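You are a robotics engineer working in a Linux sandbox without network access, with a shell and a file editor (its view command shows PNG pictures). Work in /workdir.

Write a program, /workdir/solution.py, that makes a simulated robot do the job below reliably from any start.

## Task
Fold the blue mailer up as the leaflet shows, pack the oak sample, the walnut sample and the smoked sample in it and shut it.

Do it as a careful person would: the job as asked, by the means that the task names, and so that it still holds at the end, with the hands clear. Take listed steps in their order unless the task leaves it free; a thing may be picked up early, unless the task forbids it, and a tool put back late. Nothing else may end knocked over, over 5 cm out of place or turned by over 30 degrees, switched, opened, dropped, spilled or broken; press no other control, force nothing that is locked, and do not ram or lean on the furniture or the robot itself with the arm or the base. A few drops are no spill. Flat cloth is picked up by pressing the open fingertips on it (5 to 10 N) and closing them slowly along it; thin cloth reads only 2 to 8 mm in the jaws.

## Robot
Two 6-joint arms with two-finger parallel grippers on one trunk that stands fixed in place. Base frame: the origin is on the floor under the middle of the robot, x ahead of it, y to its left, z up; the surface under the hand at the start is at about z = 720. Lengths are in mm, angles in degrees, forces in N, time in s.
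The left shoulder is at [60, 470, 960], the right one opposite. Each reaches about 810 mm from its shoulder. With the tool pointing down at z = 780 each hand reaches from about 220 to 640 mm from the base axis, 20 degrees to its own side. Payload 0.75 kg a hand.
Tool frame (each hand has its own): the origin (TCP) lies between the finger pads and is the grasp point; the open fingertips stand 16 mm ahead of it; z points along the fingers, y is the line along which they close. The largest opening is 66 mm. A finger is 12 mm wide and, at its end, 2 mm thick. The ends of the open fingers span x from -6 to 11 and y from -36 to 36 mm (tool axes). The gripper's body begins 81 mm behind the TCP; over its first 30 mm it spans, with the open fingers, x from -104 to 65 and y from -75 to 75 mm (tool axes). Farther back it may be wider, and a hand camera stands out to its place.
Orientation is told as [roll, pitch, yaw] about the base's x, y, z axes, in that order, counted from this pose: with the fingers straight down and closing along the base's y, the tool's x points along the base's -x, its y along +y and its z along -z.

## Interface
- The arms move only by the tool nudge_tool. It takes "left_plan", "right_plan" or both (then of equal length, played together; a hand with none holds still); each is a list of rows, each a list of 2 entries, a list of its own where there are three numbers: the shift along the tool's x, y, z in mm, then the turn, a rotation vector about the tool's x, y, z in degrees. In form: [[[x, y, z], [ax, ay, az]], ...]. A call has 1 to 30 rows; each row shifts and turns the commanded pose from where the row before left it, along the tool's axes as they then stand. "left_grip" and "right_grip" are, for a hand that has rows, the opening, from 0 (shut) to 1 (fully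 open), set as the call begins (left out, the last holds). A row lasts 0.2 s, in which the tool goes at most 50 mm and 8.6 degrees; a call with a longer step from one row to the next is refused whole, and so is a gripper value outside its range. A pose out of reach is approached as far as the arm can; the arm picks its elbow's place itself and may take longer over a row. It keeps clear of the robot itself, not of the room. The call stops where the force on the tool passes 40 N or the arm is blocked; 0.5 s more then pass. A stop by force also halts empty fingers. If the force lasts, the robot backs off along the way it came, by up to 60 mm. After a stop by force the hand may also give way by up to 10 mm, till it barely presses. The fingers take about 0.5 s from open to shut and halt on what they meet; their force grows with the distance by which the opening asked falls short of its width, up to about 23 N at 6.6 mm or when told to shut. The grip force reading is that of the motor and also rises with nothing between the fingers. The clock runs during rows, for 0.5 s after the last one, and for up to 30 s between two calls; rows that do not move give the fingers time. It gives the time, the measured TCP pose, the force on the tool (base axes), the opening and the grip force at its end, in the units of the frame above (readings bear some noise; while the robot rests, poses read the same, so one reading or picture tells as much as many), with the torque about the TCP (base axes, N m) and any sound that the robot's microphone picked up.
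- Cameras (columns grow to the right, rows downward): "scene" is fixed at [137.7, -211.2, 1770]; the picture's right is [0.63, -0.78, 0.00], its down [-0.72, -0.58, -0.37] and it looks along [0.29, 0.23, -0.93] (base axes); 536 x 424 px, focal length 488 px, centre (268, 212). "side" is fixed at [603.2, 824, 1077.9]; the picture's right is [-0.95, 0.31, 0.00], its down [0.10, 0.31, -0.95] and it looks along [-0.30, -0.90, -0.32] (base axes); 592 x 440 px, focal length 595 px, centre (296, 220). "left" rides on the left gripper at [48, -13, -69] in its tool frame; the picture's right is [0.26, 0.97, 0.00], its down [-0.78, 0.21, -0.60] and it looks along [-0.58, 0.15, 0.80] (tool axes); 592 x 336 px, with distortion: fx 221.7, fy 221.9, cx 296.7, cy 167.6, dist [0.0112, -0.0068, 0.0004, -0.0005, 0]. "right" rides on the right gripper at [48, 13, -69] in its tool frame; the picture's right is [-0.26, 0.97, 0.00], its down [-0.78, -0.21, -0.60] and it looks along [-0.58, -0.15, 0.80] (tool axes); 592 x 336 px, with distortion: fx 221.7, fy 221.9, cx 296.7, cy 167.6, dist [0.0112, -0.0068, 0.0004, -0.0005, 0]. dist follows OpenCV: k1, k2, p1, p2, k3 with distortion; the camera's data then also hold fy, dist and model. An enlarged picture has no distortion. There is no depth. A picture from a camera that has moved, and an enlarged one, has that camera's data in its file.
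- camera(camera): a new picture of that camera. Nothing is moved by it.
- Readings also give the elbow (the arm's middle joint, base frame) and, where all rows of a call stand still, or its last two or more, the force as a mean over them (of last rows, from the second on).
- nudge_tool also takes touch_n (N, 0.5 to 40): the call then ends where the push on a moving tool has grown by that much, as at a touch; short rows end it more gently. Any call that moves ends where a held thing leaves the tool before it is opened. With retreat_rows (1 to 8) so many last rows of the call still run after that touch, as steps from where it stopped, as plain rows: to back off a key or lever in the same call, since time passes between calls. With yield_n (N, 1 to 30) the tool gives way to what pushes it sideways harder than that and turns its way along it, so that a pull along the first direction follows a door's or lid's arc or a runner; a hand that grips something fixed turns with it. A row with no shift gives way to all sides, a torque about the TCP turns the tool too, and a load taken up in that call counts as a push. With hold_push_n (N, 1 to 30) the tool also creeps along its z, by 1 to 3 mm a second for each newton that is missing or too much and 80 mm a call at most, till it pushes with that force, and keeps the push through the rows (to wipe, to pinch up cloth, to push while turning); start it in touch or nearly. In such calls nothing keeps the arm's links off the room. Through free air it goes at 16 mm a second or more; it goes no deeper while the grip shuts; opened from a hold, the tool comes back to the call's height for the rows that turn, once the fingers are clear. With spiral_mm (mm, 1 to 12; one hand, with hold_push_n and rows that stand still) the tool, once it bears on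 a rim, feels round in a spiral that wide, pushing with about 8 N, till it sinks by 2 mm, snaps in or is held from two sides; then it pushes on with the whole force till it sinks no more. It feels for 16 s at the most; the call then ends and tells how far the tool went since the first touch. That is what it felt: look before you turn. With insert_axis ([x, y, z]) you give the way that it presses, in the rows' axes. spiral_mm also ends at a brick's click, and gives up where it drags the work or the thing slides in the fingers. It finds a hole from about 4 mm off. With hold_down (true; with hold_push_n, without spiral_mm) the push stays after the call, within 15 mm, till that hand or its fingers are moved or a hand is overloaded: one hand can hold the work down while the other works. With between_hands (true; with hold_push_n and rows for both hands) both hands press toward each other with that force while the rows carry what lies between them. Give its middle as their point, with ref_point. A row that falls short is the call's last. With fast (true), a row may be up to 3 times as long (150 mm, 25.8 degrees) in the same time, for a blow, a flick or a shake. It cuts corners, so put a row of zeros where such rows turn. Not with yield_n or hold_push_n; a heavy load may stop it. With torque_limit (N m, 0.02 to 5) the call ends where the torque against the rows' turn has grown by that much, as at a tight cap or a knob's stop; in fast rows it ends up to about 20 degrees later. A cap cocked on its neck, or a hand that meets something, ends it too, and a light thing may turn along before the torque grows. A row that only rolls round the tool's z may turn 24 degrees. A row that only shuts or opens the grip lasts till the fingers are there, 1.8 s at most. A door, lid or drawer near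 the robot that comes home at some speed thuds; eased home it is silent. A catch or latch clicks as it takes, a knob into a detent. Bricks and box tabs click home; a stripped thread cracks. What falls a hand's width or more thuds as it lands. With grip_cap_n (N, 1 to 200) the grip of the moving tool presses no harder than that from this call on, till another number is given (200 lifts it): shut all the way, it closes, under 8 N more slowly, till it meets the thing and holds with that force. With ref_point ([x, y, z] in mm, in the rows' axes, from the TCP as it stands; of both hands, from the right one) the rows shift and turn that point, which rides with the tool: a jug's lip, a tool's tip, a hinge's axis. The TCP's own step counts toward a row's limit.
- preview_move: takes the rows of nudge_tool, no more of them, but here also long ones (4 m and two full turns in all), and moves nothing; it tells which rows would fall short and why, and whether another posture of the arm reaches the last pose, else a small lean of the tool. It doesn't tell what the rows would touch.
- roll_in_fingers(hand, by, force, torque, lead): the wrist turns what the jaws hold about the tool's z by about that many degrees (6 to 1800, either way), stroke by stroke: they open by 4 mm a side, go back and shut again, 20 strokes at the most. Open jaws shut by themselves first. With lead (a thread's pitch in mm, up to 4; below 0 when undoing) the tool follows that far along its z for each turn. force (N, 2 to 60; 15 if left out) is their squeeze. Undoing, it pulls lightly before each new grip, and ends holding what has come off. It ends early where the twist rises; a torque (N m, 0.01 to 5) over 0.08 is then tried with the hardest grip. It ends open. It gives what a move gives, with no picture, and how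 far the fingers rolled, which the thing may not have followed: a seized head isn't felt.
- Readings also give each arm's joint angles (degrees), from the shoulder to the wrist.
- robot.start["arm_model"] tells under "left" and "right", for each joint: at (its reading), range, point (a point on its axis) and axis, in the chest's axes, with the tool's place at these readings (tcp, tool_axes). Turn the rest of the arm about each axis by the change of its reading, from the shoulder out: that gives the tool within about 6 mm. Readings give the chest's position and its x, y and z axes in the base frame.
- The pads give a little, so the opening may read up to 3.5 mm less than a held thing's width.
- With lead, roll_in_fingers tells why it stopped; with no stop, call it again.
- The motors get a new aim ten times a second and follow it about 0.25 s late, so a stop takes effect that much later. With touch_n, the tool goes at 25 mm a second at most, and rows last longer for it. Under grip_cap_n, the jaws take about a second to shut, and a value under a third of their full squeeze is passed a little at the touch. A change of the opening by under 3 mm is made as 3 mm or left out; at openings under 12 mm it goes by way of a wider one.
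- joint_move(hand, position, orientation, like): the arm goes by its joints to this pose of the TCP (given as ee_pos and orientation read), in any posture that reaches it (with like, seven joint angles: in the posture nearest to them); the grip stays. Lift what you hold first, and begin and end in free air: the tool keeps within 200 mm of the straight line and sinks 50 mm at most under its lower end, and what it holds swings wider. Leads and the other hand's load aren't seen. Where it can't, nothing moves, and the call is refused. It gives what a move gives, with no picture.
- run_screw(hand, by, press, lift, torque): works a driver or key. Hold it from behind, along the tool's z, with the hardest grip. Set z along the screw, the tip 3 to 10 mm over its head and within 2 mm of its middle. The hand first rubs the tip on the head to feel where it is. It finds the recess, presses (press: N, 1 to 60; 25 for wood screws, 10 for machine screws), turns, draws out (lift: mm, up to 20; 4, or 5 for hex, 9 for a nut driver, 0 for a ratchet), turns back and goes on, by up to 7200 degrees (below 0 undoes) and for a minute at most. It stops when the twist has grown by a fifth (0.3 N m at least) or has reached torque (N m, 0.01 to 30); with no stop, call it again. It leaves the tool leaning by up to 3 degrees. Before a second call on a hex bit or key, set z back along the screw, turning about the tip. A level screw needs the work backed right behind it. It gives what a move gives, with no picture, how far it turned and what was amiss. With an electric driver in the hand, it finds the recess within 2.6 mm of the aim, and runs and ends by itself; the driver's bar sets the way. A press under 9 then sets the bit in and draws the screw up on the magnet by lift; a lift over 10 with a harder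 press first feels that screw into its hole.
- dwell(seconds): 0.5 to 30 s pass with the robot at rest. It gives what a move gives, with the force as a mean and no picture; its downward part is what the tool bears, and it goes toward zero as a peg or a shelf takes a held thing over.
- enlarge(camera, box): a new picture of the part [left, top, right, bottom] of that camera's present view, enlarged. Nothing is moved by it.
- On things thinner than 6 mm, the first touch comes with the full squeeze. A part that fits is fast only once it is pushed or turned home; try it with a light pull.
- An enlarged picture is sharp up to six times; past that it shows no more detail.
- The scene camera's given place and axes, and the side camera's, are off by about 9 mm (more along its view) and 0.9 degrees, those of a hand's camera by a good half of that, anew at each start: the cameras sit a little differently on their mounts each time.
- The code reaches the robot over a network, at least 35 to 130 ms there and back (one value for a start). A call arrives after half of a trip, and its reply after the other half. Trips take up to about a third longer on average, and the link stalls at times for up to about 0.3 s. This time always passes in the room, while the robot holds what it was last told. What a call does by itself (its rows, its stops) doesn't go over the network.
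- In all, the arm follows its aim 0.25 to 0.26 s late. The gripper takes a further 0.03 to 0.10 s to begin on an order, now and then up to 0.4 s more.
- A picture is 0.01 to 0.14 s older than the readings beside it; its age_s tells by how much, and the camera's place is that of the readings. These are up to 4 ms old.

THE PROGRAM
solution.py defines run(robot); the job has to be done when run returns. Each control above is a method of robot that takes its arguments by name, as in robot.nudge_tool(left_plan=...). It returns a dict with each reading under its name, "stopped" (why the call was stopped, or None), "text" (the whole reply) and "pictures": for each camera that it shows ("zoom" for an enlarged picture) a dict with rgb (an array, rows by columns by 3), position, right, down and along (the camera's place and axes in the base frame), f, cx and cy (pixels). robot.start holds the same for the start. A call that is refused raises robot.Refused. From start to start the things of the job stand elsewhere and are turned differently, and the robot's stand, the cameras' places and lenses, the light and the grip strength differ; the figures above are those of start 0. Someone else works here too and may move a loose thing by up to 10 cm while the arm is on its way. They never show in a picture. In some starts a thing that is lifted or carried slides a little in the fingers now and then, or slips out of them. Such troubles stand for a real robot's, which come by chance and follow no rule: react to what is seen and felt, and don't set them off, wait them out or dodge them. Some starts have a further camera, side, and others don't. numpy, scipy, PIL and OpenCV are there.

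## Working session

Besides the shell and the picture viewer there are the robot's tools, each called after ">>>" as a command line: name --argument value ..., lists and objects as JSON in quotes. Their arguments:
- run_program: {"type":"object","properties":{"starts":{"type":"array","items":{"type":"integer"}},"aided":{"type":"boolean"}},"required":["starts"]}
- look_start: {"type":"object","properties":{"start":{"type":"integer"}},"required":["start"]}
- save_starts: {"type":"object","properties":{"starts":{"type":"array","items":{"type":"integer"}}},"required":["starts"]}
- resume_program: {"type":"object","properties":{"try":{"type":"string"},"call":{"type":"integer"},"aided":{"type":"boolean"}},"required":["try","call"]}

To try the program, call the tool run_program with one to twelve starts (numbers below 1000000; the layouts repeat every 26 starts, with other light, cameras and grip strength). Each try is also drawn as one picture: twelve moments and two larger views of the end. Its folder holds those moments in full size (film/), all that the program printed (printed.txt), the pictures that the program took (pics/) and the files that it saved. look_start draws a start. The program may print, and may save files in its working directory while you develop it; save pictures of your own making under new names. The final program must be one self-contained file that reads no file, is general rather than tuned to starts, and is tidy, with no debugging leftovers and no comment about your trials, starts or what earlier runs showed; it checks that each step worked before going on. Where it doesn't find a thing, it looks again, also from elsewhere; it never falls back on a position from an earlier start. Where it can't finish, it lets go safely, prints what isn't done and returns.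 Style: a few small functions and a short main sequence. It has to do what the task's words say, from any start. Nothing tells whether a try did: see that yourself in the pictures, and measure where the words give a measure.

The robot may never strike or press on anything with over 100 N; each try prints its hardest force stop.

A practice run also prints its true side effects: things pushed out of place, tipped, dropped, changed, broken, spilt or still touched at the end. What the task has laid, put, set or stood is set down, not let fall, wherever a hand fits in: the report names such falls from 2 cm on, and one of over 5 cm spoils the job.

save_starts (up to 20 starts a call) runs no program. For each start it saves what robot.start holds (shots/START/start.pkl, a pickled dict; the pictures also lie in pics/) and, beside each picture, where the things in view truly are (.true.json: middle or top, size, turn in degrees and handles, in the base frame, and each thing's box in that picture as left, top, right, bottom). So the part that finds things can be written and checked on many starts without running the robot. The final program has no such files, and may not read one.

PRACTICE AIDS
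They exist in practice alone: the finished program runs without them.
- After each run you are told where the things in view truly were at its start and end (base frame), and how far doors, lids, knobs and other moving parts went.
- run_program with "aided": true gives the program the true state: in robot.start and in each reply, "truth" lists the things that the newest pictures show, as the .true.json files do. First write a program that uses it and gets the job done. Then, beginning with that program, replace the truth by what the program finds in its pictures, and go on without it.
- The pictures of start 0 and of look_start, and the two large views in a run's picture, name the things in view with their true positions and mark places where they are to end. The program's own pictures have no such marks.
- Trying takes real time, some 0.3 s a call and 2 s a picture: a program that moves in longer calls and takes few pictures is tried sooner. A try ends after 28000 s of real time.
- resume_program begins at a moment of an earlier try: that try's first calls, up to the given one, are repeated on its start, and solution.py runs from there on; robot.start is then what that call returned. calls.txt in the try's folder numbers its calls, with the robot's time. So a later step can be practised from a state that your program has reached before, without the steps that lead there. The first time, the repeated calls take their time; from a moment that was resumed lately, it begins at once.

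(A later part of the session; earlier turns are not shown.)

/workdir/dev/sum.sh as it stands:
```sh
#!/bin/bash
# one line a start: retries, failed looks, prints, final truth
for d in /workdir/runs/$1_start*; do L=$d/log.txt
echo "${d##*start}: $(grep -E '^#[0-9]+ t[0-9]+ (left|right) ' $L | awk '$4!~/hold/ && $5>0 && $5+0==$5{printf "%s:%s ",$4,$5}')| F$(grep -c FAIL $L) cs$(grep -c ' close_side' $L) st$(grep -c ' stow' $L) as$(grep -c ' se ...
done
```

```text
truly, parts that move: blue mailer right outer wall turns from 90 (shut) to 0 (open) degrees: -0 at the start, -0 to 90.4 on the way, 89.6 at the end; blue mailer right wall top turns from 90 (shut) to 0 (open) degrees: -0 at the start, -0.2 to 98.5 on the way, 81.2 at the end; blue mailer right front ear turns from 90 (shut) to 0 (open) degrees: -0 at the start, -36.5 to 147.6 on the way, 89.4 at the end; blue mailer left lid wing turns from 90 (shut) to 0 (open) degrees: 0 at the start, 0 to 156.2 on the way, 91.1 at the end; blue mailer left inner wall turns from 90 (shut) to 0 (open) degrees: -0 at the start, -0 to 108.9 on the way, 88.8 at the end; blue mailer right back ear turns from 90 (shut) to 0 (open) degrees: 0 at the start, -31.2 to 150.5 on the way, 89.5 at the end; blue mailer left back ear turns from 90 (shut) to 0 (open) degrees: 0 at the start, -31.2 to 156.5 on the way, 89.5 at the end; blue mailer right inner wall turns from 90 (shut) to 0 (open) degrees: -0 at the start, -0 to 110 on the way, 98 at the end
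The mailer is folded, packed and shut.

start 67: the program ran to its end; ended at 1651 s after 742 calls; force stops 0; side effects: none; picture: runs/068_start67/film.png
truly, at the start (base frame, mm): blue mailer middle [344.0, -68.0, 721.0], turned -109.0 degrees; oak sample middle [360.0, 198.0, 728.0], turned 173.0 degrees; blue mailer inside top [348.0, -69.0, 723.0], turned -109.0 degrees; walnut sample middle [504.0, 271.0, 728.0], turned 17.0 degrees; smoked sample middle [407.0, -321.0, 728.0], turned -108.0 degrees; blue mailer left front ear middle [303.0, 60.0, 721.0], turned to -0.0 degrees (shut 90.0, open 0.0); blue mailer left inner wall middle [405.0, 108.0, 721.0], turned to -0.0 degrees (shut 90.0, open 0.0); blue mailer left wall top middle [394.0, 77.0, 721.0], turned to -0.0 degrees (shut 90.0, open 0.0); blue mailer right outer wall middle [305.0, -180.0, 721.0], turned to -0.0 degrees (shut 90.0, open 0.0); blue mailer left outer wall middle [383.0, 45.0, 721.0], turned to -0.0 degrees (shut 90.0, open 0.0); blue mailer right wall top middle [294.0, -212.0, 721.0], turned to -0.0 degrees (shut 90.0, open 0.0); blue mailer right back ear middle [385.0, -196.0, 721.0], turned to 0.0 degrees (shut 90.0, open 0.0); blue mailer right front ear middle [232.0, -143.0, 721.0], turned to -0.0 degrees (shut 90.0, open 0.0); blue mailer back wall middle [422.0, -95.0, 721.0], turned to -0.0 degrees (shut 90.0, open 0.0); blue mailer front wall middle [267.0, -41.0, 721.0], turned to 0.0 degrees (shut 90.0, open 0.0); blue mailer right inner wall middle [283.0, -243.0, 721.0], turned to -0.0 degrees (shut 90.0, open 0.0)
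truly, at the end (base frame, mm): blue mailer middle [374.0, 0.0, 721.0], turned -93.0 degrees; oak sample middle [375.0, 28.0, 731.0], turned 175.0 degrees; blue mailer inside top [378.0, 0.0, 723.0], turned -93.0 degrees; walnut sample middle [374.0, -26.0, 731.0], turned -3.0 degrees; smoked sample middle [375.0, 0.0, 747.0], turned -4.0 degrees; blue mailer left wall top middle [378.0, 85.0, 782.0], turned to 93.2 degrees (shut 90.0, open 0.0); blue mailer right wall top middle [369.0, -85.0, 783.0], turned to 82.3 degrees (shut 90.0, open 0.0); blue mailer left outer wall middle [378.0, 88.0, 752.0], turned to 89.6 degrees (shut 90.0, open 0.0); blue mailer left front ear middle [349.0, 86.0, 751.0], turned to 89.4 degrees (shut 90.0, open 0.0); blue mailer right outer wall middle [369.0, -88.0, 752.0], turned to 89.6 degrees (shut 90.0, open 0.0); blue mailer left lid wing middle [379.0, 77.0, 758.0], turned to 90.0 degrees (shut 90.0, open 0.0); blue mailer left inner wall middle [378.0, 81.0, 752.0], turned to 86.1 degrees (shut 90.0, open 0.0); blue mailer right front ear middle [340.0, -84.0, 751.0], turned to 89.4 degrees (shut 90.0, open 0.0); blue mailer right inner wall middle [369.0, -81.0, 754.0], turned to 97.0 degrees (shut 90.0, open 0.0); blue mailer right lid wing middle [371.0, -77.0, 758.0], turned to 89.7 degrees (shut 90.0, open 0.0); blue mailer right back ear middle [398.0, -87.0, 750.0], turned to 89.5 degrees (shut 90.0, open 0.0)
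truly, parts that move: blue mailer left front ear turns from 90 (shut) to 0 (open) degrees: -0 at the start, -32.4 to 150.1 on the way, 89.4 at the end; blue mailer left inner wall turns from 90 (shut) to 0 (open) degrees: -0 at the start, -0.1 to 109.5 on the way, 86.1 at the end; blue mailer left wall top turns from 90 (shut) to 0 (open) degrees: -0 at the start, -0.7 to 98.6 on the way, 93.2 at the end; blue mailer right outer wall turns from 90 (shut) to 0 (open) degrees: -0 at the start, -0 to 90.4 on the way, 89.6 at the end; blue mailer left outer wall turns from 90 (shut) to 0 (open) degrees: -0 at the start, -0.5 to 90.4 on the way, 89.6 at the end; blue mailer right wall top turns from 90 (shut) to 0 (open) degrees: -0 at the start, -0.2 to 98.5 on the way, 82.3 at the end; blue mailer right back ear turns from 90 (shut) to 0 (open) degrees: 0 at the start, -33.5 to 152 on the way, 89.5 at the end; blue mailer right front ear turns from 90 (shut) to 0 (open) degrees: -0 at the start, -32.4 to 145 on the way, 89.4 at the end
The mailer is folded, packed and shut.

start 69: the program ran to its end; ended at 1912 s after 843 calls; force stops 0; side effects: none; picture: runs/068_start69/film.png
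truly, at the start (base frame, mm): blue mailer middle [378.0, -5.0, 721.0], turned -119.0 degrees; oak sample middle [351.0, 259.0, 728.0], turned 43.0 degrees; blue mailer inside top [381.0, -6.0, 723.0], turned -119.0 degrees; walnut sample middle [572.0, 186.0, 728.0], turned -174.0 degrees; smoked sample middle [509.0, -259.0, 728.0], turned 180.0 degrees; blue mailer right outer wall middle [320.0, -108.0, 721.0], turned to -0.0 degrees (shut 90.0, open 0.0); blue mailer right wall top middle [303.0, -138.0, 721.0], turned to -0.0 degrees (shut 90.0, open 0.0); blue mailer left inner wall middle [469.0, 158.0, 721.0], turned to -0.0 degrees (shut 90.0, open 0.0); blue mailer right back ear middle [396.0, -138.0, 721.0], turned to 0.0 degrees (shut 90.0, open 0.0); blue mailer left front ear middle [360.0, 129.0, 721.0], turned to -0.0 degrees (shut 90.0, open 0.0); blue mailer left wall top middle [452.0, 129.0, 721.0], turned to -0.0 degrees (shut 90.0, open 0.0); blue mailer right inner wall middle [287.0, -167.0, 721.0], turned to -0.0 degrees (shut 90.0, open 0.0); blue mailer right front ear middle [255.0, -59.0, 721.0], turned to -0.0 degrees (shut 90.0, open 0.0); blue mailer left outer wall middle [436.0, 99.0, 721.0], turned to -0.0 degrees (shut 90.0, open 0.0); blue mailer back wall middle [450.0, -45.0, 721.0], turned to -0.0 degrees (shut 90.0, open 0.0); blue mailer front wall middle [307.0, 35.0, 721.0], turned to 0.0 degrees (shut 90.0, open 0.0)
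truly, at the end (base frame, mm): blue mailer middle [381.0, 1.0, 721.0], turned -91.0 degrees; oak sample middle [386.0, 29.0, 731.0], turned -2.0 degrees; blue mailer inside top [385.0, 1.0, 723.0], turned -91.0 degrees; walnut sample middle [386.0, -27.0, 731.0], turned 178.0 degrees; smoked sample middle [384.0, 4.0, 747.0], turned 178.0 degrees; blue mailer left wall top middle [383.0, 87.0, 782.0], turned to 91.3 degrees (shut 90.0, open 0.0); blue mailer right wall top middle [379.0, -84.0, 783.0], turned to 81.4 degrees (shut 90.0, open 0.0); blue mailer left outer wall middle [383.0, 90.0, 752.0], turned to 89.5 degrees (shut 90.0, open 0.0); blue mailer left front ear middle [353.0, 87.0, 751.0], turned to 89.4 degrees (shut 90.0, open 0.0); blue mailer left inner wall middle [383.0, 83.0, 753.0], turned to 88.1 degrees (shut 90.0, open 0.0); blue mailer right outer wall middle [379.0, -87.0, 752.0], turned to 89.6 degrees (shut 90.0, open 0.0); blue mailer left lid wing middle [384.0, 78.0, 758.0], turned to 90.4 degrees (shut 90.0, open 0.0); blue mailer right front ear middle [350.0, -83.0, 751.0], turned to 89.4 degrees (shut 90.0, open 0.0); blue mailer left back ear middle [411.0, 86.0, 750.0], turned to 89.5 degrees (shut 90.0, open 0.0); brass wing nut middle [348.0, 418.0, 730.0], turned -20.0 degrees; blue mailer right inner wall middle [379.0, -80.0, 754.0], turned to 97.9 degrees (shut 90.0, open 0.0)
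truly, parts that move: blue mailer right outer wall turns from 90 (shut) to 0 (open) degrees: -0 at the start, -0 to 90.4 on the way, 89.6 at the end; blue mailer right wall top turns from 90 (shut) to 0 (open) degrees: -0 at the start, -0.2 to 98.5 on the way, 81.4 at the end; blue mailer left inner wall turns from 90 (shut) to 0 (open) degrees: -0 at the start, -0 to 108.1 on the way, 88.1 at the end; blue mailer right back ear turns from 90 (shut) to 0 (open) degrees: 0 at the start, -31.3 to 146.8 on the way, 89.5 at the end; blue mailer left front ear turns from 90 (shut) to 0 (open) degrees: -0 at the start, -31.6 to 149.7 on the way, 89.4 at the end; blue mailer left wall top turns from 90 (shut) to 0 (open) degrees: -0 at the start, -0.6 to 98.1 on the way, 91.3 at the end; blue mailer right inner wall turns from 90 (shut) to 0 (open) degrees: -0 at the start, -0 to 110.1 on the way, 97.9 at the end; blue mailer right front ear turns from 90 (shut) to 0 (open) degrees: -0 at the start, -31.6 to 144.9 on the way, 89.4 at the end
The mailer is folded, packed and shut.

start 70: the program ran to its end; ended at 1812 s after 806 calls; force stops 0; side effects: none; picture: runs/068_start70/film.png
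truly, at the start (base frame, mm): blue mailer middle [254.0, 89.0, 721.0], turned -70.0 degrees; oak sample middle [410.0, 357.0, 728.0], turned -113.0 degrees; blue mailer inside top [258.0, 90.0, 723.0], turned -70.0 degrees; walnut sample middle [551.0, 177.0, 728.0], turned -48.0 degrees; smoked sample middle [455.0, -254.0, 728.0], turned -71.0 degrees; blue mailer right outer wall middle [294.0, -23.0, 721.0], turned to -0.0 degrees (shut 90.0, open 0.0); blue mailer right wall top middle [306.0, -55.0, 721.0], turned to -0.0 degrees (shut 90.0, open 0.0); blue mailer right inner wall middle [317.0, -86.0, 721.0], turned to -0.0 degrees (shut 90.0, open 0.0); blue mailer right front ear middle [214.0, -40.0, 721.0], turned to -0.0 degrees (shut 90.0, open 0.0); blue mailer right back ear middle [366.0, 14.0, 721.0], turned to 0.0 degrees (shut 90.0, open 0.0); blue mailer front wall middle [177.0, 61.0, 721.0], turned to 0.0 degrees (shut 90.0, open 0.0); blue mailer back wall middle [332.0, 116.0, 721.0], turned to -0.0 degrees (shut 90.0, open 0.0); blue mailer right lid wing middle [441.0, 50.0, 721.0], turned to 0.0 degrees (shut 90.0, open 0.0); blue mailer lid middle [407.0, 143.0, 721.0], turned to -0.0 degrees (shut 90.0, open 0.0); blue mailer left lid wing middle [374.0, 237.0, 721.0], turned to 0.0 degrees (shut 90.0, open 0.0); blue mailer left front ear middle [142.0, 163.0, 721.0], turned to -0.0 degrees (shut 90.0, open 0.0)
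truly, at the end (base frame, mm): blue mailer middle [378.0, 1.0, 721.0], turned -92.0 degrees; oak sample middle [377.0, 30.0, 731.0], turned 178.0 degrees; blue mailer inside top [382.0, 1.0, 723.0], turned -92.0 degrees; walnut sample middle [374.0, -23.0, 731.0], turned -3.0 degrees; smoked sample middle [377.0, 3.0, 747.0], turned -1.0 degrees; blue mailer left wall top middle [380.0, 86.0, 782.0], turned to 94.6 degrees (shut 90.0, open 0.0); blue mailer right wall top middle [375.0, -84.0, 783.0], turned to 81.4 degrees (shut 90.0, open 0.0); blue mailer left outer wall middle [380.0, 89.0, 752.0], turned to 89.6 degrees (shut 90.0, open 0.0); blue mailer left front ear middle [351.0, 87.0, 751.0], turned to 89.5 degrees (shut 90.0, open 0.0); blue mailer right outer wall middle [375.0, -88.0, 752.0], turned to 89.6 degrees (shut 90.0, open 0.0); blue mailer left inner wall middle [380.0, 82.0, 752.0], turned to 84.7 degrees (shut 90.0, open 0.0); blue mailer left lid wing middle [381.0, 77.0, 758.0], turned to 92.2 degrees (shut 90.0, open 0.0); blue mailer right front ear middle [346.0, -83.0, 751.0], turned to 89.4 degrees (shut 90.0, open 0.0); blue mailer right inner wall middle [375.0, -81.0, 754.0], turned to 97.9 degrees (shut 90.0, open 0.0); blue mailer right lid wing middle [376.0, -77.0, 758.0], turned to 89.4 degrees (shut 90.0, open 0.0); blue mailer left back ear middle [409.0, 85.0, 750.0], turned to 89.5 degrees (shut 90.0, open 0.0)
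truly, parts that move: blue mailer right outer wall turns from 90 (shut) to 0 (open) degrees: -0 at the start, -0 to 90.4 on the way, 89.6 at the end; blue mailer right wall top turns from 90 (shut) to 0 (open) degrees: -0 at the start, -0.2 to 98.5 on the way, 81.4 at the end; blue mailer right inner wall turns from 90 (shut) to 0 (open) degrees: -0 at the start, -0 to 109.1 on the way, 97.9 at the end; blue mailer right front ear turns from 90 (shut) to 0 (open) degrees: -0 at the start, -27.9 to 149.1 on the way, 89.4 at the end; blue mailer right back ear turns from 90 (shut) to 0 (open) degrees: 0 at the start, -28.9 to 148.4 on the way, 89.5 at the end; blue mailer front wall turns from 90 (shut) to 0 (open) degrees: 0 at the start, 0 to 148.7 on the way, 89.3 at the end; blue mailer back wall turns from 90 (shut) to 0 (open) degrees: -0 at the start, -0 to 148.6 on the way, 91.1 at the end; blue mailer right lid wing turns from 90 (shut) to 0 (open) degrees: 0 at the start, -14.9 to 153.7 on the way, 89.4 at the end
The mailer is folded, packed and shut.

start 71: the program ran to its end; ended at 1721 s after 761 calls; force stops 0; side effects: none; picture: runs/068_start71/film.png
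truly, at the start (base frame, mm): blue mailer middle [353.0, -101.0, 721.0], turned -71.0 degrees; oak sample middle [386.0, 350.0, 728.0], turned -41.0 degrees; blue mailer inside top [356.0, -100.0, 723.0], turned -71.0 degrees; walnut sample middle [463.0, 143.0, 728.0], turned 143.0 degrees; smoked sample middle [610.0, -227.0, 728.0], turned -12.0 degrees; blue mailer left inner wall middle [293.0, 75.0, 721.0], turned to -0.0 degrees (shut 90.0, open 0.0); blue mailer left back ear middle [395.0, 26.0, 721.0], turned to 0.0 degrees (shut 90.0, open 0.0); blue mailer front wall middle [275.0, -127.0, 721.0], turned to 0.0 degrees (shut 90.0, open 0.0); blue mailer left wall top middle [304.0, 44.0, 721.0], turned to -0.0 degrees (shut 90.0, open 0.0); blue mailer left lid wing middle [475.0, 45.0, 721.0], turned to 0.0 degrees (shut 90.0, open 0.0); blue mailer right front ear middle [311.0, -229.0, 721.0], turned to -0.0 degrees (shut 90.0, open 0.0); blue mailer right outer wall middle [391.0, -214.0, 721.0], turned to -0.0 degrees (shut 90.0, open 0.0); blue mailer left outer wall middle [315.0, 12.0, 721.0], turned to -0.0 degrees (shut 90.0, open 0.0); blue mailer back wall middle [431.0, -75.0, 721.0], turned to -0.0 degrees (shut 90.0, open 0.0); blue mailer left front ear middle [242.0, -25.0, 721.0], turned to -0.0 degrees (shut 90.0, open 0.0); blue mailer right wall top middle [401.0, -246.0, 721.0], turned to -0.0 degrees (shut 90.0, open 0.0)
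truly, at the end (base frame, mm): blue mailer middle [372.0, -6.0, 721.0], turned -93.0 degrees; oak sample middle [378.0, 28.0, 731.0], turned 171.0 degrees; blue mailer inside top [376.0, -6.0, 723.0], turned -93.0 degrees; walnut sample middle [374.0, -31.0, 731.0], turned 176.0 degrees; smoked sample middle [375.0, -6.0, 747.0], turned -3.0 degrees; blue mailer right wall top middle [367.0, -91.0, 783.0], turned to 81.9 degrees (shut 90.0, open 0.0); blue mailer left wall top middle [377.0, 79.0, 782.0], turned to 93.7 degrees (shut 90.0, open 0.0); blue mailer right outer wall middle [367.0, -94.0, 752.0], turned to 89.6 degrees (shut 90.0, open 0.0); blue mailer left outer wall middle [377.0, 83.0, 752.0], turned to 89.6 degrees (shut 90.0, open 0.0); blue mailer left front ear middle [348.0, 81.0, 751.0], turned to 89.5 degrees (shut 90.0, open 0.0); blue mailer right front ear middle [338.0, -89.0, 751.0], turned to 89.4 degrees (shut 90.0, open 0.0); blue mailer right inner wall middle [367.0, -87.0, 754.0], turned to 97.3 degrees (shut 90.0, open 0.0); blue mailer right lid wing middle [369.0, -83.0, 758.0], turned to 89.0 degrees (shut 90.0, open 0.0); blue mailer left lid wing middle [378.0, 71.0, 758.0], turned to 89.0 degrees (shut 90.0, open 0.0); blue mailer left inner wall middle [377.0, 75.0, 752.0], turned to 85.6 degrees (shut 90.0, open 0.0); blue mailer right back ear middle [395.0, -92.0, 750.0], turned to 89.5 degrees (shut 90.0, open 0.0)
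truly, parts that move: blue mailer left inner wall turns from 90 (shut) to 0 (open) degrees: -0 at the start, -0 to 109.3 on the way, 85.6 at the end; blue mailer left back ear turns from 90 (shut) to 0 (open) degrees: 0 at the start, -32.8 to 152.7 on the way, 89.5 at the end; blue mailer front wall turns from 90 (shut) to 0 (open) degrees: 0 at the start, 0 to 150.1 on the way, 89.3 at the end; blue mailer left wall top turns from 90 (shut) to 0 (open) degrees: -0 at the start, -0.7 to 98.1 on the way, 93.7 at the end; blue mailer left lid wing turns from 90 (shut) to 0 (open) degrees: 0 at the start, 0 to 151.9 on the way, 89 at the end; blue mailer right front ear turns from 90 (shut) to 0 (open) degrees: -0 at the start, -33.3 to 159.8 on the way, 89.4 at the end; blue mailer right outer wall turns from 90 (shut) to 0 (open) degrees: -0 at the start, -0 to 90.4 on the way, 89.6 at the end; blue mailer left outer wall turns from 90 (shut) to 0 (open) degrees: -0 at the start, -0.3 to 90.5 on the way, 89.6 at the end
The mailer is folded, packed and shut.

start 72: the program ran to its end; ended at 1793 s after 787 calls; force stops 0; side effects: none; picture: runs/068_start72/film.png
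truly, at the start (base frame, mm): blue mailer middle [312.0, -79.0, 721.0], turned -59.0 degrees; oak sample middle [429.0, 235.0, 728.0], turned 4.0 degrees; blue mailer inside top [316.0, -77.0, 723.0], turned -59.0 degrees; walnut sample middle [539.0, 156.0, 728.0], turned -46.0 degrees; smoked sample middle [535.0, -270.0, 728.0], turned -98.0 degrees; blue mailer right outer wall middle [373.0, -181.0, 721.0], turned to -0.0 degrees (shut 90.0, open 0.0); blue mailer left lid wing middle [401.0, 90.0, 721.0], turned to 0.0 degrees (shut 90.0, open 0.0); blue mailer right wall top middle [391.0, -210.0, 721.0], turned to -0.0 degrees (shut 90.0, open 0.0); blue mailer right back ear middle [437.0, -130.0, 721.0], turned to 0.0 degrees (shut 90.0, open 0.0); blue mailer right inner wall middle [407.0, -238.0, 721.0], turned to -0.0 degrees (shut 90.0, open 0.0); blue mailer right front ear middle [298.0, -212.0, 721.0], turned to -0.0 degrees (shut 90.0, open 0.0); blue mailer back wall middle [383.0, -37.0, 721.0], turned to -0.0 degrees (shut 90.0, open 0.0); blue mailer left back ear middle [327.0, 55.0, 721.0], turned to 0.0 degrees (shut 90.0, open 0.0); blue mailer right lid wing middle [503.0, -81.0, 721.0], turned to 0.0 degrees (shut 90.0, open 0.0); blue mailer front wall middle [242.0, -120.0, 721.0], turned to 0.0 degrees (shut 90.0, open 0.0); blue mailer tuck flap middle [518.0, 44.0, 721.0], turned to -0.0 degrees (shut 90.0, open 0.0)
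truly, at the end (base frame, mm): blue mailer middle [374.0, -7.0, 721.0], turned -93.0 degrees; oak sample middle [378.0, 23.0, 731.0], turned -6.0 degrees; blue mailer inside top [378.0, -7.0, 723.0], turned -93.0 degrees; walnut sample middle [376.0, -33.0, 731.0], turned -2.0 degrees; smoked sample middle [376.0, -7.0, 747.0], turned -2.0 degrees; blue mailer right wall top middle [370.0, -92.0, 783.0], turned to 81.1 degrees (shut 90.0, open 0.0); blue mailer left wall top middle [379.0, 79.0, 782.0], turned to 94.0 degrees (shut 90.0, open 0.0); blue mailer right outer wall middle [369.0, -95.0, 752.0], turned to 89.6 degrees (shut 90.0, open 0.0); blue mailer left outer wall middle [379.0, 82.0, 752.0], turned to 89.6 degrees (shut 90.0, open 0.0); blue mailer left front ear middle [350.0, 80.0, 751.0], turned to 89.4 degrees (shut 90.0, open 0.0); blue mailer right front ear middle [340.0, -90.0, 751.0], turned to 89.4 degrees (shut 90.0, open 0.0); blue mailer right inner wall middle [370.0, -88.0, 754.0], turned to 98.1 degrees (shut 90.0, open 0.0); blue mailer right lid wing middle [371.0, -84.0, 758.0], turned to 89.0 degrees (shut 90.0, open 0.0); blue mailer left inner wall middle [379.0, 75.0, 752.0], turned to 85.3 degrees (shut 90.0, open 0.0); blue mailer left lid wing middle [380.0, 70.0, 758.0], turned to 91.6 degrees (shut 90.0, open 0.0); blue mailer right back ear middle [398.0, -93.0, 750.0], turned to 89.5 degrees (shut 90.0, open 0.0)
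truly, parts that move: blue mailer right outer wall turns from 90 (shut) to 0 (open) degrees: -0 at the start, -0 to 90.4 on the way, 89.6 at the end; blue mailer left lid wing turns from 90 (shut) to 0 (open) degrees: 0 at the start, 0 to 157.1 on the way, 91.6 at the end; blue mailer right wall top turns from 90 (shut) to 0 (open) degrees: -0 at the start, -0.1 to 98.7 on the way, 81.1 at the end; blue mailer right back ear turns from 90 (shut) to 0 (open) degrees: 0 at the start, -32.5 to 145.7 on the way, 89.5 at the end; blue mailer right inner wall turns from 90 (shut) to 0 (open) degrees: -0 at the start, -0 to 110.5 on the way, 98.1 at the end; blue mailer right front ear turns from 90 (shut) to 0 (open) degrees: -0 at the start, -27.8 to 143.7 on the way, 89.4 at the end; blue mailer back wall turns from 90 (shut) to 0 (open) degrees: -0 at the start, -0 to 149.4 on the way, 91.1 at the end; blue mailer left back ear turns from 90 (shut) to 0 (open) degrees: 0 at the start, -32.5 to 148.9 on the way, 89.5 at the end
The mailer is folded, packed and shut.

start 73: the program ran to its end; ended at 1844 s after 837 calls; force stops 0; side effects: none; picture: runs/068_start73/film.png
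truly, at the start (base frame, mm): blue mailer middle [361.0, 28.0, 721.0], turned -122.0 degrees; oak sample middle [361.0, 284.0, 728.0], turned -100.0 degrees; blue mailer inside top [365.0, 26.0, 723.0], turned -122.0 degrees; walnut sample middle [520.0, 269.0, 728.0], turned -131.0 degrees; smoked sample middle [474.0, -260.0, 728.0], turned 156.0 degrees; blue mailer right back ear middle [374.0, -105.0, 721.0], turned to 0.0 degrees (shut 90.0, open 0.0); blue mailer right wall top middle [281.0, -102.0, 721.0], turned to -0.0 degrees (shut 90.0, open 0.0); blue mailer right outer wall middle [299.0, -73.0, 721.0], turned to -0.0 degrees (shut 90.0, open 0.0); blue mailer right inner wall middle [264.0, -130.0, 721.0], turned to -0.0 degrees (shut 90.0, open 0.0); blue mailer left inner wall middle [459.0, 187.0, 721.0], turned to -0.0 degrees (shut 90.0, open 0.0); blue mailer left wall top middle [441.0, 159.0, 721.0], turned to -0.0 degrees (shut 90.0, open 0.0); blue mailer right lid wing middle [448.0, -141.0, 721.0], turned to 0.0 degrees (shut 90.0, open 0.0); blue mailer left front ear middle [349.0, 162.0, 721.0], turned to -0.0 degrees (shut 90.0, open 0.0); blue mailer left outer wall middle [424.0, 130.0, 721.0], turned to -0.0 degrees (shut 90.0, open 0.0); blue mailer right front ear middle [236.0, -21.0, 721.0], turned to -0.0 degrees (shut 90.0, open 0.0); blue mailer back wall middle [431.0, -15.0, 721.0], turned to -0.0 degrees (shut 90.0, open 0.0)
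truly, at the end (base frame, mm): blue mailer middle [377.0, 0.0, 721.0], turned -93.0 degrees; oak sample middle [382.0, 29.0, 731.0], turned 173.0 degrees; blue mailer inside top [381.0, -1.0, 723.0], turned -93.0 degrees; walnut sample middle [379.0, -28.0, 731.0], turned -2.0 degrees; smoked sample middle [373.0, 2.0, 747.0], turned 177.0 degrees; blue mailer right wall top middle [373.0, -86.0, 783.0], turned to 83.9 degrees (shut 90.0, open 0.0); blue mailer left wall top middle [382.0, 85.0, 782.0], turned to 93.3 degrees (shut 90.0, open 0.0); blue mailer right outer wall middle [373.0, -89.0, 752.0], turned to 89.6 degrees (shut 90.0, open 0.0); blue mailer left outer wall middle [382.0, 88.0, 752.0], turned to 89.6 degrees (shut 90.0, open 0.0); blue mailer left front ear middle [352.0, 86.0, 751.0], turned to 89.4 degrees (shut 90.0, open 0.0); blue mailer right inner wall middle [373.0, -82.0, 754.0], turned to 95.4 degrees (shut 90.0, open 0.0); blue mailer right front ear middle [344.0, -84.0, 751.0], turned to 89.4 degrees (shut 90.0, open 0.0); blue mailer right lid wing middle [375.0, -78.0, 758.0], turned to 89.0 degrees (shut 90.0, open 0.0); blue mailer right back ear middle [401.0, -87.0, 750.0], turned to 89.5 degrees (shut 90.0, open 0.0); blue mailer left inner wall middle [381.0, 81.0, 752.0], turned to 86.0 degrees (shut 90.0, open 0.0); blue mailer left lid wing middle [382.0, 76.0, 758.0], turned to 91.8 degrees (shut 90.0, open 0.0)
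truly, parts that move: blue mailer right back ear turns from 90 (shut) to 0 (open) degrees: 0 at the start, -32.6 to 149.1 on the way, 89.5 at the end; blue mailer right wall top turns from 90 (shut) to 0 (open) degrees: -0 at the start, -0.2 to 98.5 on the way, 83.9 at the end; blue mailer right outer wall turns from 90 (shut) to 0 (open) degrees: -0 at the start, -0.1 to 90.4 on the way, 89.6 at the end; blue mailer right inner wall turns from 90 (shut) to 0 (open) degrees: -0 at the start, -0 to 109.1 on the way, 95.4 at the end; blue mailer left inner wall turns from 90 (shut) to 0 (open) degrees: -0 at the start, -0 to 109.9 on the way, 86 at the end; blue mailer left wall top turns from 90 (shut) to 0 (open) degrees: -0 at the start, -0.7 to 98.4 on the way, 93.3 at the end; blue mailer right lid wing turns from 90 (shut) to 0 (open) degrees: 0 at the start, -16.4 to 149.6 on the way, 89 at the end; blue mailer left front ear turns from 90 (shut) to 0 (open) degrees: -0 at the start, -28.3 to 150.5 on the way, 89.4 at the end
stow: the sample is not in the fingers
The mailer is folded, packed and shut.

start 74: the program ran to its end; ended at 1780 s after 775 calls; force stops 0; side effects: none; picture: runs/068_start74/film.png
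truly, at the start (base frame, mm): blue mailer middle [293.0, 79.0, 721.0], turned -87.0 degrees; oak sample middle [427.0, 315.0, 728.0], turned -149.0 degrees; blue mailer inside top [297.0, 80.0, 723.0], turned -87.0 degrees; walnut sample middle [591.0, 309.0, 728.0], turned -53.0 degrees; smoked sample middle [515.0, -269.0, 728.0], turned 107.0 degrees; blue mailer left back ear middle [369.0, 191.0, 721.0], turned to 0.0 degrees (shut 90.0, open 0.0); blue mailer left wall top middle [286.0, 232.0, 721.0], turned to -0.0 degrees (shut 90.0, open 0.0); blue mailer left outer wall middle [288.0, 198.0, 721.0], turned to -0.0 degrees (shut 90.0, open 0.0); blue mailer left inner wall middle [285.0, 265.0, 721.0], turned to -0.0 degrees (shut 90.0, open 0.0); blue mailer left lid wing middle [451.0, 186.0, 721.0], turned to 0.0 degrees (shut 90.0, open 0.0); blue mailer back wall middle [375.0, 83.0, 721.0], turned to -0.0 degrees (shut 90.0, open 0.0); blue mailer left front ear middle [208.0, 183.0, 721.0], turned to -0.0 degrees (shut 90.0, open 0.0); blue mailer right outer wall middle [299.0, -39.0, 721.0], turned to -0.0 degrees (shut 90.0, open 0.0); blue mailer right wall top middle [300.0, -73.0, 721.0], turned to -0.0 degrees (shut 90.0, open 0.0); blue mailer lid middle [456.0, 87.0, 721.0], turned to -0.0 degrees (shut 90.0, open 0.0); blue mailer right front ear middle [218.0, -32.0, 721.0], turned to -0.0 degrees (shut 90.0, open 0.0)
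truly, at the end (base frame, mm): blue mailer middle [376.0, -2.0, 721.0], turned -90.0 degrees; oak sample middle [380.0, 27.0, 731.0], turned 174.0 degrees; blue mailer inside top [380.0, -2.0, 723.0], turned -90.0 degrees; walnut sample middle [379.0, -28.0, 731.0], turned -1.0 degrees; smoked sample middle [380.0, -2.0, 747.0], turned 179.0 degrees; blue mailer left wall top middle [376.0, 83.0, 782.0], turned to 92.1 degrees (shut 90.0, open 0.0); blue mailer right wall top middle [375.0, -88.0, 783.0], turned to 80.9 degrees (shut 90.0, open 0.0); blue mailer left outer wall middle [376.0, 86.0, 752.0], turned to 89.6 degrees (shut 90.0, open 0.0); blue mailer right outer wall middle [375.0, -91.0, 752.0], turned to 89.6 degrees (shut 90.0, open 0.0); blue mailer left front ear middle [347.0, 83.0, 751.0], turned to 89.4 degrees (shut 90.0, open 0.0); blue mailer right front ear middle [346.0, -87.0, 751.0], turned to 89.4 degrees (shut 90.0, open 0.0); blue mailer left inner wall middle [376.0, 79.0, 753.0], turned to 87.2 degrees (shut 90.0, open 0.0); blue mailer left lid wing middle [378.0, 74.0, 758.0], turned to 92.2 degrees (shut 90.0, open 0.0); blue mailer right inner wall middle [375.0, -84.0, 754.0], turned to 98.4 degrees (shut 90.0, open 0.0); blue mailer left back ear middle [405.0, 82.0, 750.0], turned to 89.5 degrees (shut 90.0, open 0.0); blue mailer right lid wing middle [377.0, -78.0, 758.0], turned to 94.8 degrees (shut 90.0, open 0.0)
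truly, parts that move: blue mailer left back ear turns from 90 (shut) to 0 (open) degrees: 0 at the start, -28.1 to 155.4 on the way, 89.5 at the end; blue mailer left wall top turns from 90 (shut) to 0 (open) degrees: -0 at the start, -0.6 to 95.3 on the way, 92.1 at the end; blue mailer left outer wall turns from 90 (shut) to 0 (open) degrees: -0 at the start, -0.5 to 90.4 on the way, 89.6 at the end; blue mailer left inner wall turns from 90 (shut) to 0 (open) degrees: -0 at the start, -0 to 109.9 on the way, 87.2 at the end; blue mailer left lid wing turns from 90 (shut) to 0 (open) degrees: 0 at the start, 0 to 158 on the way, 92.2 at the end; blue mailer back wall turns from 90 (shut) to 0 (open) degrees: -0 at the start, -0 to 148.5 on the way, 91.1 at the end; blue mailer left front ear turns from 90 (shut) to 0 (open) degrees: -0 at the start, -27.9 to 150 on the way, 89.4 at the end; blue mailer right outer wall turns from 90 (shut) to 0 (open) degrees: -0 at the start, -0 to 90.4 on the way, 89.6 at the end
stow: the sample is not in the fingers
The mailer is folded, packed and shut.

start 75: the program ran to its end; ended at 1762 s after 793 calls; force stops 0; side effects: none; picture: runs/068_start75/film.png
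truly, at the start (base frame, mm): blue mailer middle [271.0, -57.0, 721.0], turned -98.0 degrees; oak sample middle [397.0, 197.0, 728.0], turned 79.0 degrees; blue mailer inside top [275.0, -58.0, 723.0], turned -98.0 degrees; walnut sample middle [520.0, 133.0, 728.0], turned 56.0 degrees; smoked sample middle [345.0, -311.0, 728.0], turned 122.0 degrees; blue mailer left inner wall middle [296.0, 127.0, 721.0], turned to -0.0 degrees (shut 90.0, open 0.0); blue mailer left wall top middle [292.0, 94.0, 721.0], turned to -0.0 degrees (shut 90.0, open 0.0); blue mailer left outer wall middle [287.0, 60.0, 721.0], turned to -0.0 degrees (shut 90.0, open 0.0); blue mailer left back ear middle [365.0, 38.0, 721.0], turned to 0.0 degrees (shut 90.0, open 0.0); blue mailer right back ear middle [336.0, -175.0, 721.0], turned to 0.0 degrees (shut 90.0, open 0.0); blue mailer right lid wing middle [418.0, -178.0, 721.0], turned to 0.0 degrees (shut 90.0, open 0.0); blue mailer left front ear middle [206.0, 60.0, 721.0], turned to -0.0 degrees (shut 90.0, open 0.0); blue mailer back wall middle [352.0, -69.0, 721.0], turned to -0.0 degrees (shut 90.0, open 0.0); blue mailer left lid wing middle [445.0, 19.0, 721.0], turned to 0.0 degrees (shut 90.0, open 0.0); blue mailer lid middle [432.0, -80.0, 721.0], turned to -0.0 degrees (shut 90.0, open 0.0); blue mailer right outer wall middle [255.0, -175.0, 721.0], turned to -0.0 degrees (shut 90.0, open 0.0)
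truly, at the end (base frame, mm): blue mailer middle [363.0, 1.0, 721.0], turned -92.0 degrees; oak sample middle [367.0, 28.0, 731.0], turned -4.0 degrees; blue mailer inside top [367.0, 1.0, 723.0], turned -92.0 degrees; walnut sample middle [362.0, -25.0, 731.0], turned -3.0 degrees; smoked sample middle [365.0, 3.0, 747.0], turned 176.0 degrees; blue mailer left wall top middle [366.0, 86.0, 782.0], turned to 94.6 degrees (shut 90.0, open 0.0); blue mailer right wall top middle [360.0, -84.0, 783.0], turned to 80.9 degrees (shut 90.0, open 0.0); blue mailer left outer wall middle [366.0, 89.0, 752.0], turned to 89.6 degrees (shut 90.0, open 0.0); blue mailer left front ear middle [337.0, 87.0, 751.0], turned to 89.4 degrees (shut 90.0, open 0.0); blue mailer left lid wing middle [367.0, 78.0, 758.0], turned to 89.3 degrees (shut 90.0, open 0.0); blue mailer right outer wall middle [360.0, -88.0, 752.0], turned to 89.6 degrees (shut 90.0, open 0.0); blue mailer left inner wall middle [366.0, 82.0, 752.0], turned to 84.8 degrees (shut 90.0, open 0.0); blue mailer left back ear middle [395.0, 85.0, 750.0], turned to 89.5 degrees (shut 90.0, open 0.0); blue mailer right inner wall middle [360.0, -81.0, 754.0], turned to 98.4 degrees (shut 90.0, open 0.0); blue mailer right front ear middle [331.0, -83.0, 751.0], turned to 89.4 degrees (shut 90.0, open 0.0); blue mailer right lid wing middle [361.0, -77.0, 758.0], turned to 89.0 degrees (shut 90.0, open 0.0)
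truly, parts that move: blue mailer left inner wall turns from 90 (shut) to 0 (open) degrees: -0 at the start, -0 to 109.7 on the way, 84.8 at the end; blue mailer left wall top turns from 90 (shut) to 0 (open) degrees: -0 at the start, -0.7 to 97.9 on the way, 94.6 at the end; blue mailer left outer wall turns from 90 (shut) to 0 (open) degrees: -0 at the start, -0.4 to 90.4 on the way, 89.6 at the end; blue mailer left back ear turns from 90 (shut) to 0 (open) degrees: 0 at the start, -32.6 to 152.8 on the way, 89.5 at the end; blue mailer right back ear turns from 90 (shut) to 0 (open) degrees: 0 at the start, -32.6 to 149.3 on the way, 89.5 at the end; blue mailer right lid wing turns from 90 (shut) to 0 (open) degrees: 0 at the start, -14.9 to 148.2 on the way, 89 at the end; blue mailer left front ear turns from 90 (shut) to 0 (open) degrees: -0 at the start, -33.5 to 147.9 on the way, 89.4 at the end; blue mailer back wall turns from 90 (shut) to 0 (open) degrees: -0 at the start, -0 to 149.5 on the way, 91.1 at the end
The mailer is folded, packed and shut.

start 76: the program ran to its end; ended at 1879 s after 857 calls; force stops 0; side effects: none; picture: runs/068_start76/film.png
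truly, at the start (base frame, mm): blue mailer middle [324.0, 86.0, 721.0], turned -93.0 degrees; oak sample middle [454.0, 368.0, 728.0], turned -174.0 degrees; blue mailer inside top [328.0, 86.0, 723.0], turned -93.0 degrees; walnut sample middle [522.0, 270.0, 728.0], turned 99.0 degrees; smoked sample middle [393.0, -269.0, 728.0], turned -93.0 degrees; blue mailer right outer wall middle [317.0, -33.0, 721.0], turned to -0.0 degrees (shut 90.0, open 0.0); blue mailer right wall top middle [316.0, -67.0, 721.0], turned to -0.0 degrees (shut 90.0, open 0.0); blue mailer right front ear middle [238.0, -17.0, 721.0], turned to -0.0 degrees (shut 90.0, open 0.0); six-sided core middle [458.0, 535.0, 798.0], turned -90.0 degrees; blue mailer right inner wall middle [314.0, -100.0, 721.0], turned to -0.0 degrees (shut 90.0, open 0.0); blue mailer right back ear middle [399.0, -26.0, 721.0], turned to 0.0 degrees (shut 90.0, open 0.0); blue mailer front wall middle [242.0, 90.0, 721.0], turned to 0.0 degrees (shut 90.0, open 0.0); steel collar middle [373.0, 470.0, 725.0], turned 180.0 degrees; blue mailer back wall middle [406.0, 81.0, 721.0], turned to -0.0 degrees (shut 90.0, open 0.0); peg block middle [458.0, 535.0, 740.0], turned -90.0 degrees; brass wing nut middle [298.0, 468.0, 730.0], turned -20.0 degrees
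truly, at the end (base frame, mm): blue mailer middle [384.0, -5.0, 721.0], turned -93.0 degrees; oak sample middle [388.0, 24.0, 731.0], turned -3.0 degrees; blue mailer inside top [388.0, -5.0, 723.0], turned -93.0 degrees; walnut sample middle [382.0, -27.0, 731.0], turned -2.0 degrees; smoked sample middle [386.0, -7.0, 747.0], turned -2.0 degrees; blue mailer left wall top middle [388.0, 80.0, 782.0], turned to 90.4 degrees (shut 90.0, open 0.0); blue mailer right wall top middle [380.0, -90.0, 783.0], turned to 81.6 degrees (shut 90.0, open 0.0); blue mailer left outer wall middle [388.0, 84.0, 752.0], turned to 89.5 degrees (shut 90.0, open 0.0); blue mailer left front ear middle [359.0, 82.0, 751.0], turned to 89.4 degrees (shut 90.0, open 0.0); blue mailer left inner wall middle [388.0, 77.0, 753.0], turned to 88.9 degrees (shut 90.0, open 0.0); blue mailer right outer wall middle [380.0, -93.0, 752.0], turned to 89.6 degrees (shut 90.0, open 0.0); blue mailer left lid wing middle [389.0, 71.0, 758.0], turned to 93.5 degrees (shut 90.0, open 0.0); blue mailer right front ear middle [351.0, -88.0, 751.0], turned to 89.4 degrees (shut 90.0, open 0.0); blue mailer left back ear middle [416.0, 79.0, 750.0], turned to 89.5 degrees (shut 90.0, open 0.0); blue mailer right inner wall middle [380.0, -86.0, 754.0], turned to 97.7 degrees (shut 90.0, open 0.0); blue mailer right lid wing middle [382.0, -82.0, 758.0], turned to 89.0 degrees (shut 90.0, open 0.0)
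truly, parts that move: blue mailer right outer wall turns from 90 (shut) to 0 (open) degrees: -0 at the start, -0 to 90.4 on the way, 89.6 at the end; blue mailer right wall top turns from 90 (shut) to 0 (open) degrees: -0 at the start, -0.2 to 98.5 on the way, 81.6 at the end; blue mailer right front ear turns from 90 (shut) to 0 (open) degrees: -0 at the start, -29.7 to 144.8 on the way, 89.4 at the end; blue mailer right inner wall turns from 90 (shut) to 0 (open) degrees: -0 at the start, -0 to 109.6 on the way, 97.7 at the end; blue mailer right back ear turns from 90 (shut) to 0 (open) degrees: 0 at the start, -28.7 to 149 on the way, 89.5 at the end; blue mailer front wall turns from 90 (shut) to 0 (open) degrees: 0 at the start, 0 to 149.1 on the way, 89.3 at the end; blue mailer back wall turns from 90 (shut) to 0 (open) degrees: -0 at the start, -0 to 148.5 on the way, 91.1 at the end; blue mailer left inner wall turns from 90 (shut) to 0 (open) degrees: -0 at the start, -0 to 110.1 on the way, 88.9 at the end
The mailer is folded, packed and shut.
```

```bash
cd /workdir && dev/sum.sh 068; for d in runs/068_start*; do echo "${d##*start}: $(sed -n '/step 11/,$p' $d/log.txt | grep -o '\[w[^]]*\]' | sed -E 's/\[w([0-9]+) v([0-9-]+) z([0-9-]+) x([0-9]+)\/([0-9-]+) L([0-9-]+) T([0-9-]+)\]/\6\/\7/' | tr '\n' ' ') | $(sed -n '/step 11/,$p' $d/log.txt | grep -oE 'x[0-9]+/-[0-9]+' | uniq | tr '\n' ' ') | E $(sed -n '/step 11/,$p' $d/log.txt | grep -oE 'lid=[0-9]+ tuck=[0-9]+' | tr '\n' ' ')"; done
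```

```text
63: | F0 cs2 st5 as1 | stow: the sample is not in the fingers;The mailer is folded, packed and shut.; T(377,-3,-91.0 tilt 0) lw=92 lw=89  E lid=86
65: | F0 cs2 st5 as1 | stow: the sample is not in the fingers;The mailer is folded, packed and shut.; T(376,-7,-93.0 tilt 0) lw=89 lw=89  E lid=86
66: | F0 cs2 st3 as1 | The mailer is folded, packed and shut.; T(365,-2,-91.0 tilt 0) lw=91 lw=89  E lid=87
67: | F0 cs2 st3 as1 | The mailer is folded, packed and shut.; T(374,0,-93.0 tilt 0) lw=90 lw=90  E lid=87
69: swing_wing:1 | F0 cs2 st3 as3 | The mailer is folded, packed and shut.; T(381,1,-91.0 tilt 0) lw=90 lw=94  E lid=86
70: | F0 cs2 st3 as2 | The mailer is folded, packed and shut.; T(378,1,-92.0 tilt 0) lw=92 lw=89  E lid=86
71: | F0 cs2 st3 as1 | The mailer is folded, packed and shut.; T(372,-6,-93.0 tilt 0) lw=89 lw=89  E lid=86
72: | F0 cs2 st3 as2 | The mailer is folded, packed and shut.; T(374,-7,-93.0 tilt 0) lw=92 lw=89  E lid=87
73: | F0 cs2 st5 as2 | stow: the sample is not in the fingers;The mailer is folded, packed and shut.; T(377,0,-93.0 tilt 0) lw=92 lw=89  E lid=87
74: swing_wing:1 | F0 cs2 st5 as0 | stow: the sample is not in the fingers;The mailer is folded, packed and shut.; T(376,-2,-90.0 tilt 0) lw=92 lw=95  E lid=91
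75: | F0 cs2 st3 as3 | The mailer is folded, packed and shut.; T(363,1,-92.0 tilt 0) lw=89 lw=89  E lid=86
76: lift_front:1 | F0 cs2 st3 as2 | The mailer is folded, packed and shut.; T(384,-5,-93.0 tilt 0) lw=94 lw=89  E lid=87
63: 44/67 45/67 46/70 46/77 48/91 48/102 48/114 70/117 67/105 70/104 72/103 92/88 92/88  | x376/-91 x377/-91  | E lid=43 tuck=69 lid=86 tuck=89 
65: 44/67 44/68 46/74 47/83 47/92 47/104 46/115 64/121 66/106 67/105 72/103 91/88 92/88  | x376/-94 x376/-93  | E lid=44 tuck=69 lid=86 tuck=89 
66: 46/70 46/70 51/76 50/84 49/92 49/104 48/115 71/119 69/106 71/103 74/102 91/88 92/88  | x365/-91  | E lid=46 tuck=72 lid=87 tuck=88 
67: 43/67 43/67 45/74 46/79 46/89 47/104 46/114 69/119 63/114 64/105 69/104 91/88 91/88  | x373/-93 x374/-93  | E lid=42 tuck=70 lid=87 tuck=87 
69: 44/65 45/65 46/68 47/78 47/89 46/102 46/113 67/115 66/105 67/104 71/103 91/88 92/88  | x381/-91  | E lid=44 tuck=65 lid=86 tuck=90 
70: 44/65 44/65 45/72 46/79 46/90 46/103 46/112 68/117 62/113 63/105 68/104 91/88 92/88  | x377/-92 x378/-92  | E lid=43 tuck=68 lid=86 tuck=89 
71: 43/67 43/67 46/71 45/78 46/90 47/102 47/112 70/118 66/105 66/105 70/104 91/88 92/88  | x372/-93  | E lid=40 tuck=70 lid=86 tuck=88 
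72: 46/70 48/72 52/78 52/80 52/90 52/102 52/114 74/118 67/114 69/104 74/102 92/88 92/88  | x374/-94 x374/-93  | E lid=45 tuck=71 lid=87 tuck=89 
73: 45/69 46/69 50/73 49/77 48/91 48/105 48/115 65/122 68/105 70/104 74/102 91/88 92/88  | x377/-93  | E lid=46 tuck=69 lid=87 tuck=87 
74: 44/68 44/68 46/73 47/75 47/89 47/102 47/113 64/123 64/112 66/105 71/104 91/88 92/88  | x375/-91 x376/-90  | E lid=42 tuck=70 lid=91 tuck=86 
75: 45/64 46/64 48/66 49/74 49/86 48/99 47/110 70/116 67/105 69/104 73/103 91/88 92/88  | x363/-92  | E lid=45 tuck=65 lid=86 tuck=89 
76: 46/67 46/67 48/76 48/84 48/94 48/106 47/116 66/122 64/114 66/105 71/103 91/88 92/88  | x383/-93 x384/-93  | E lid=46 tuck=67 lid=87 tuck=88 
```

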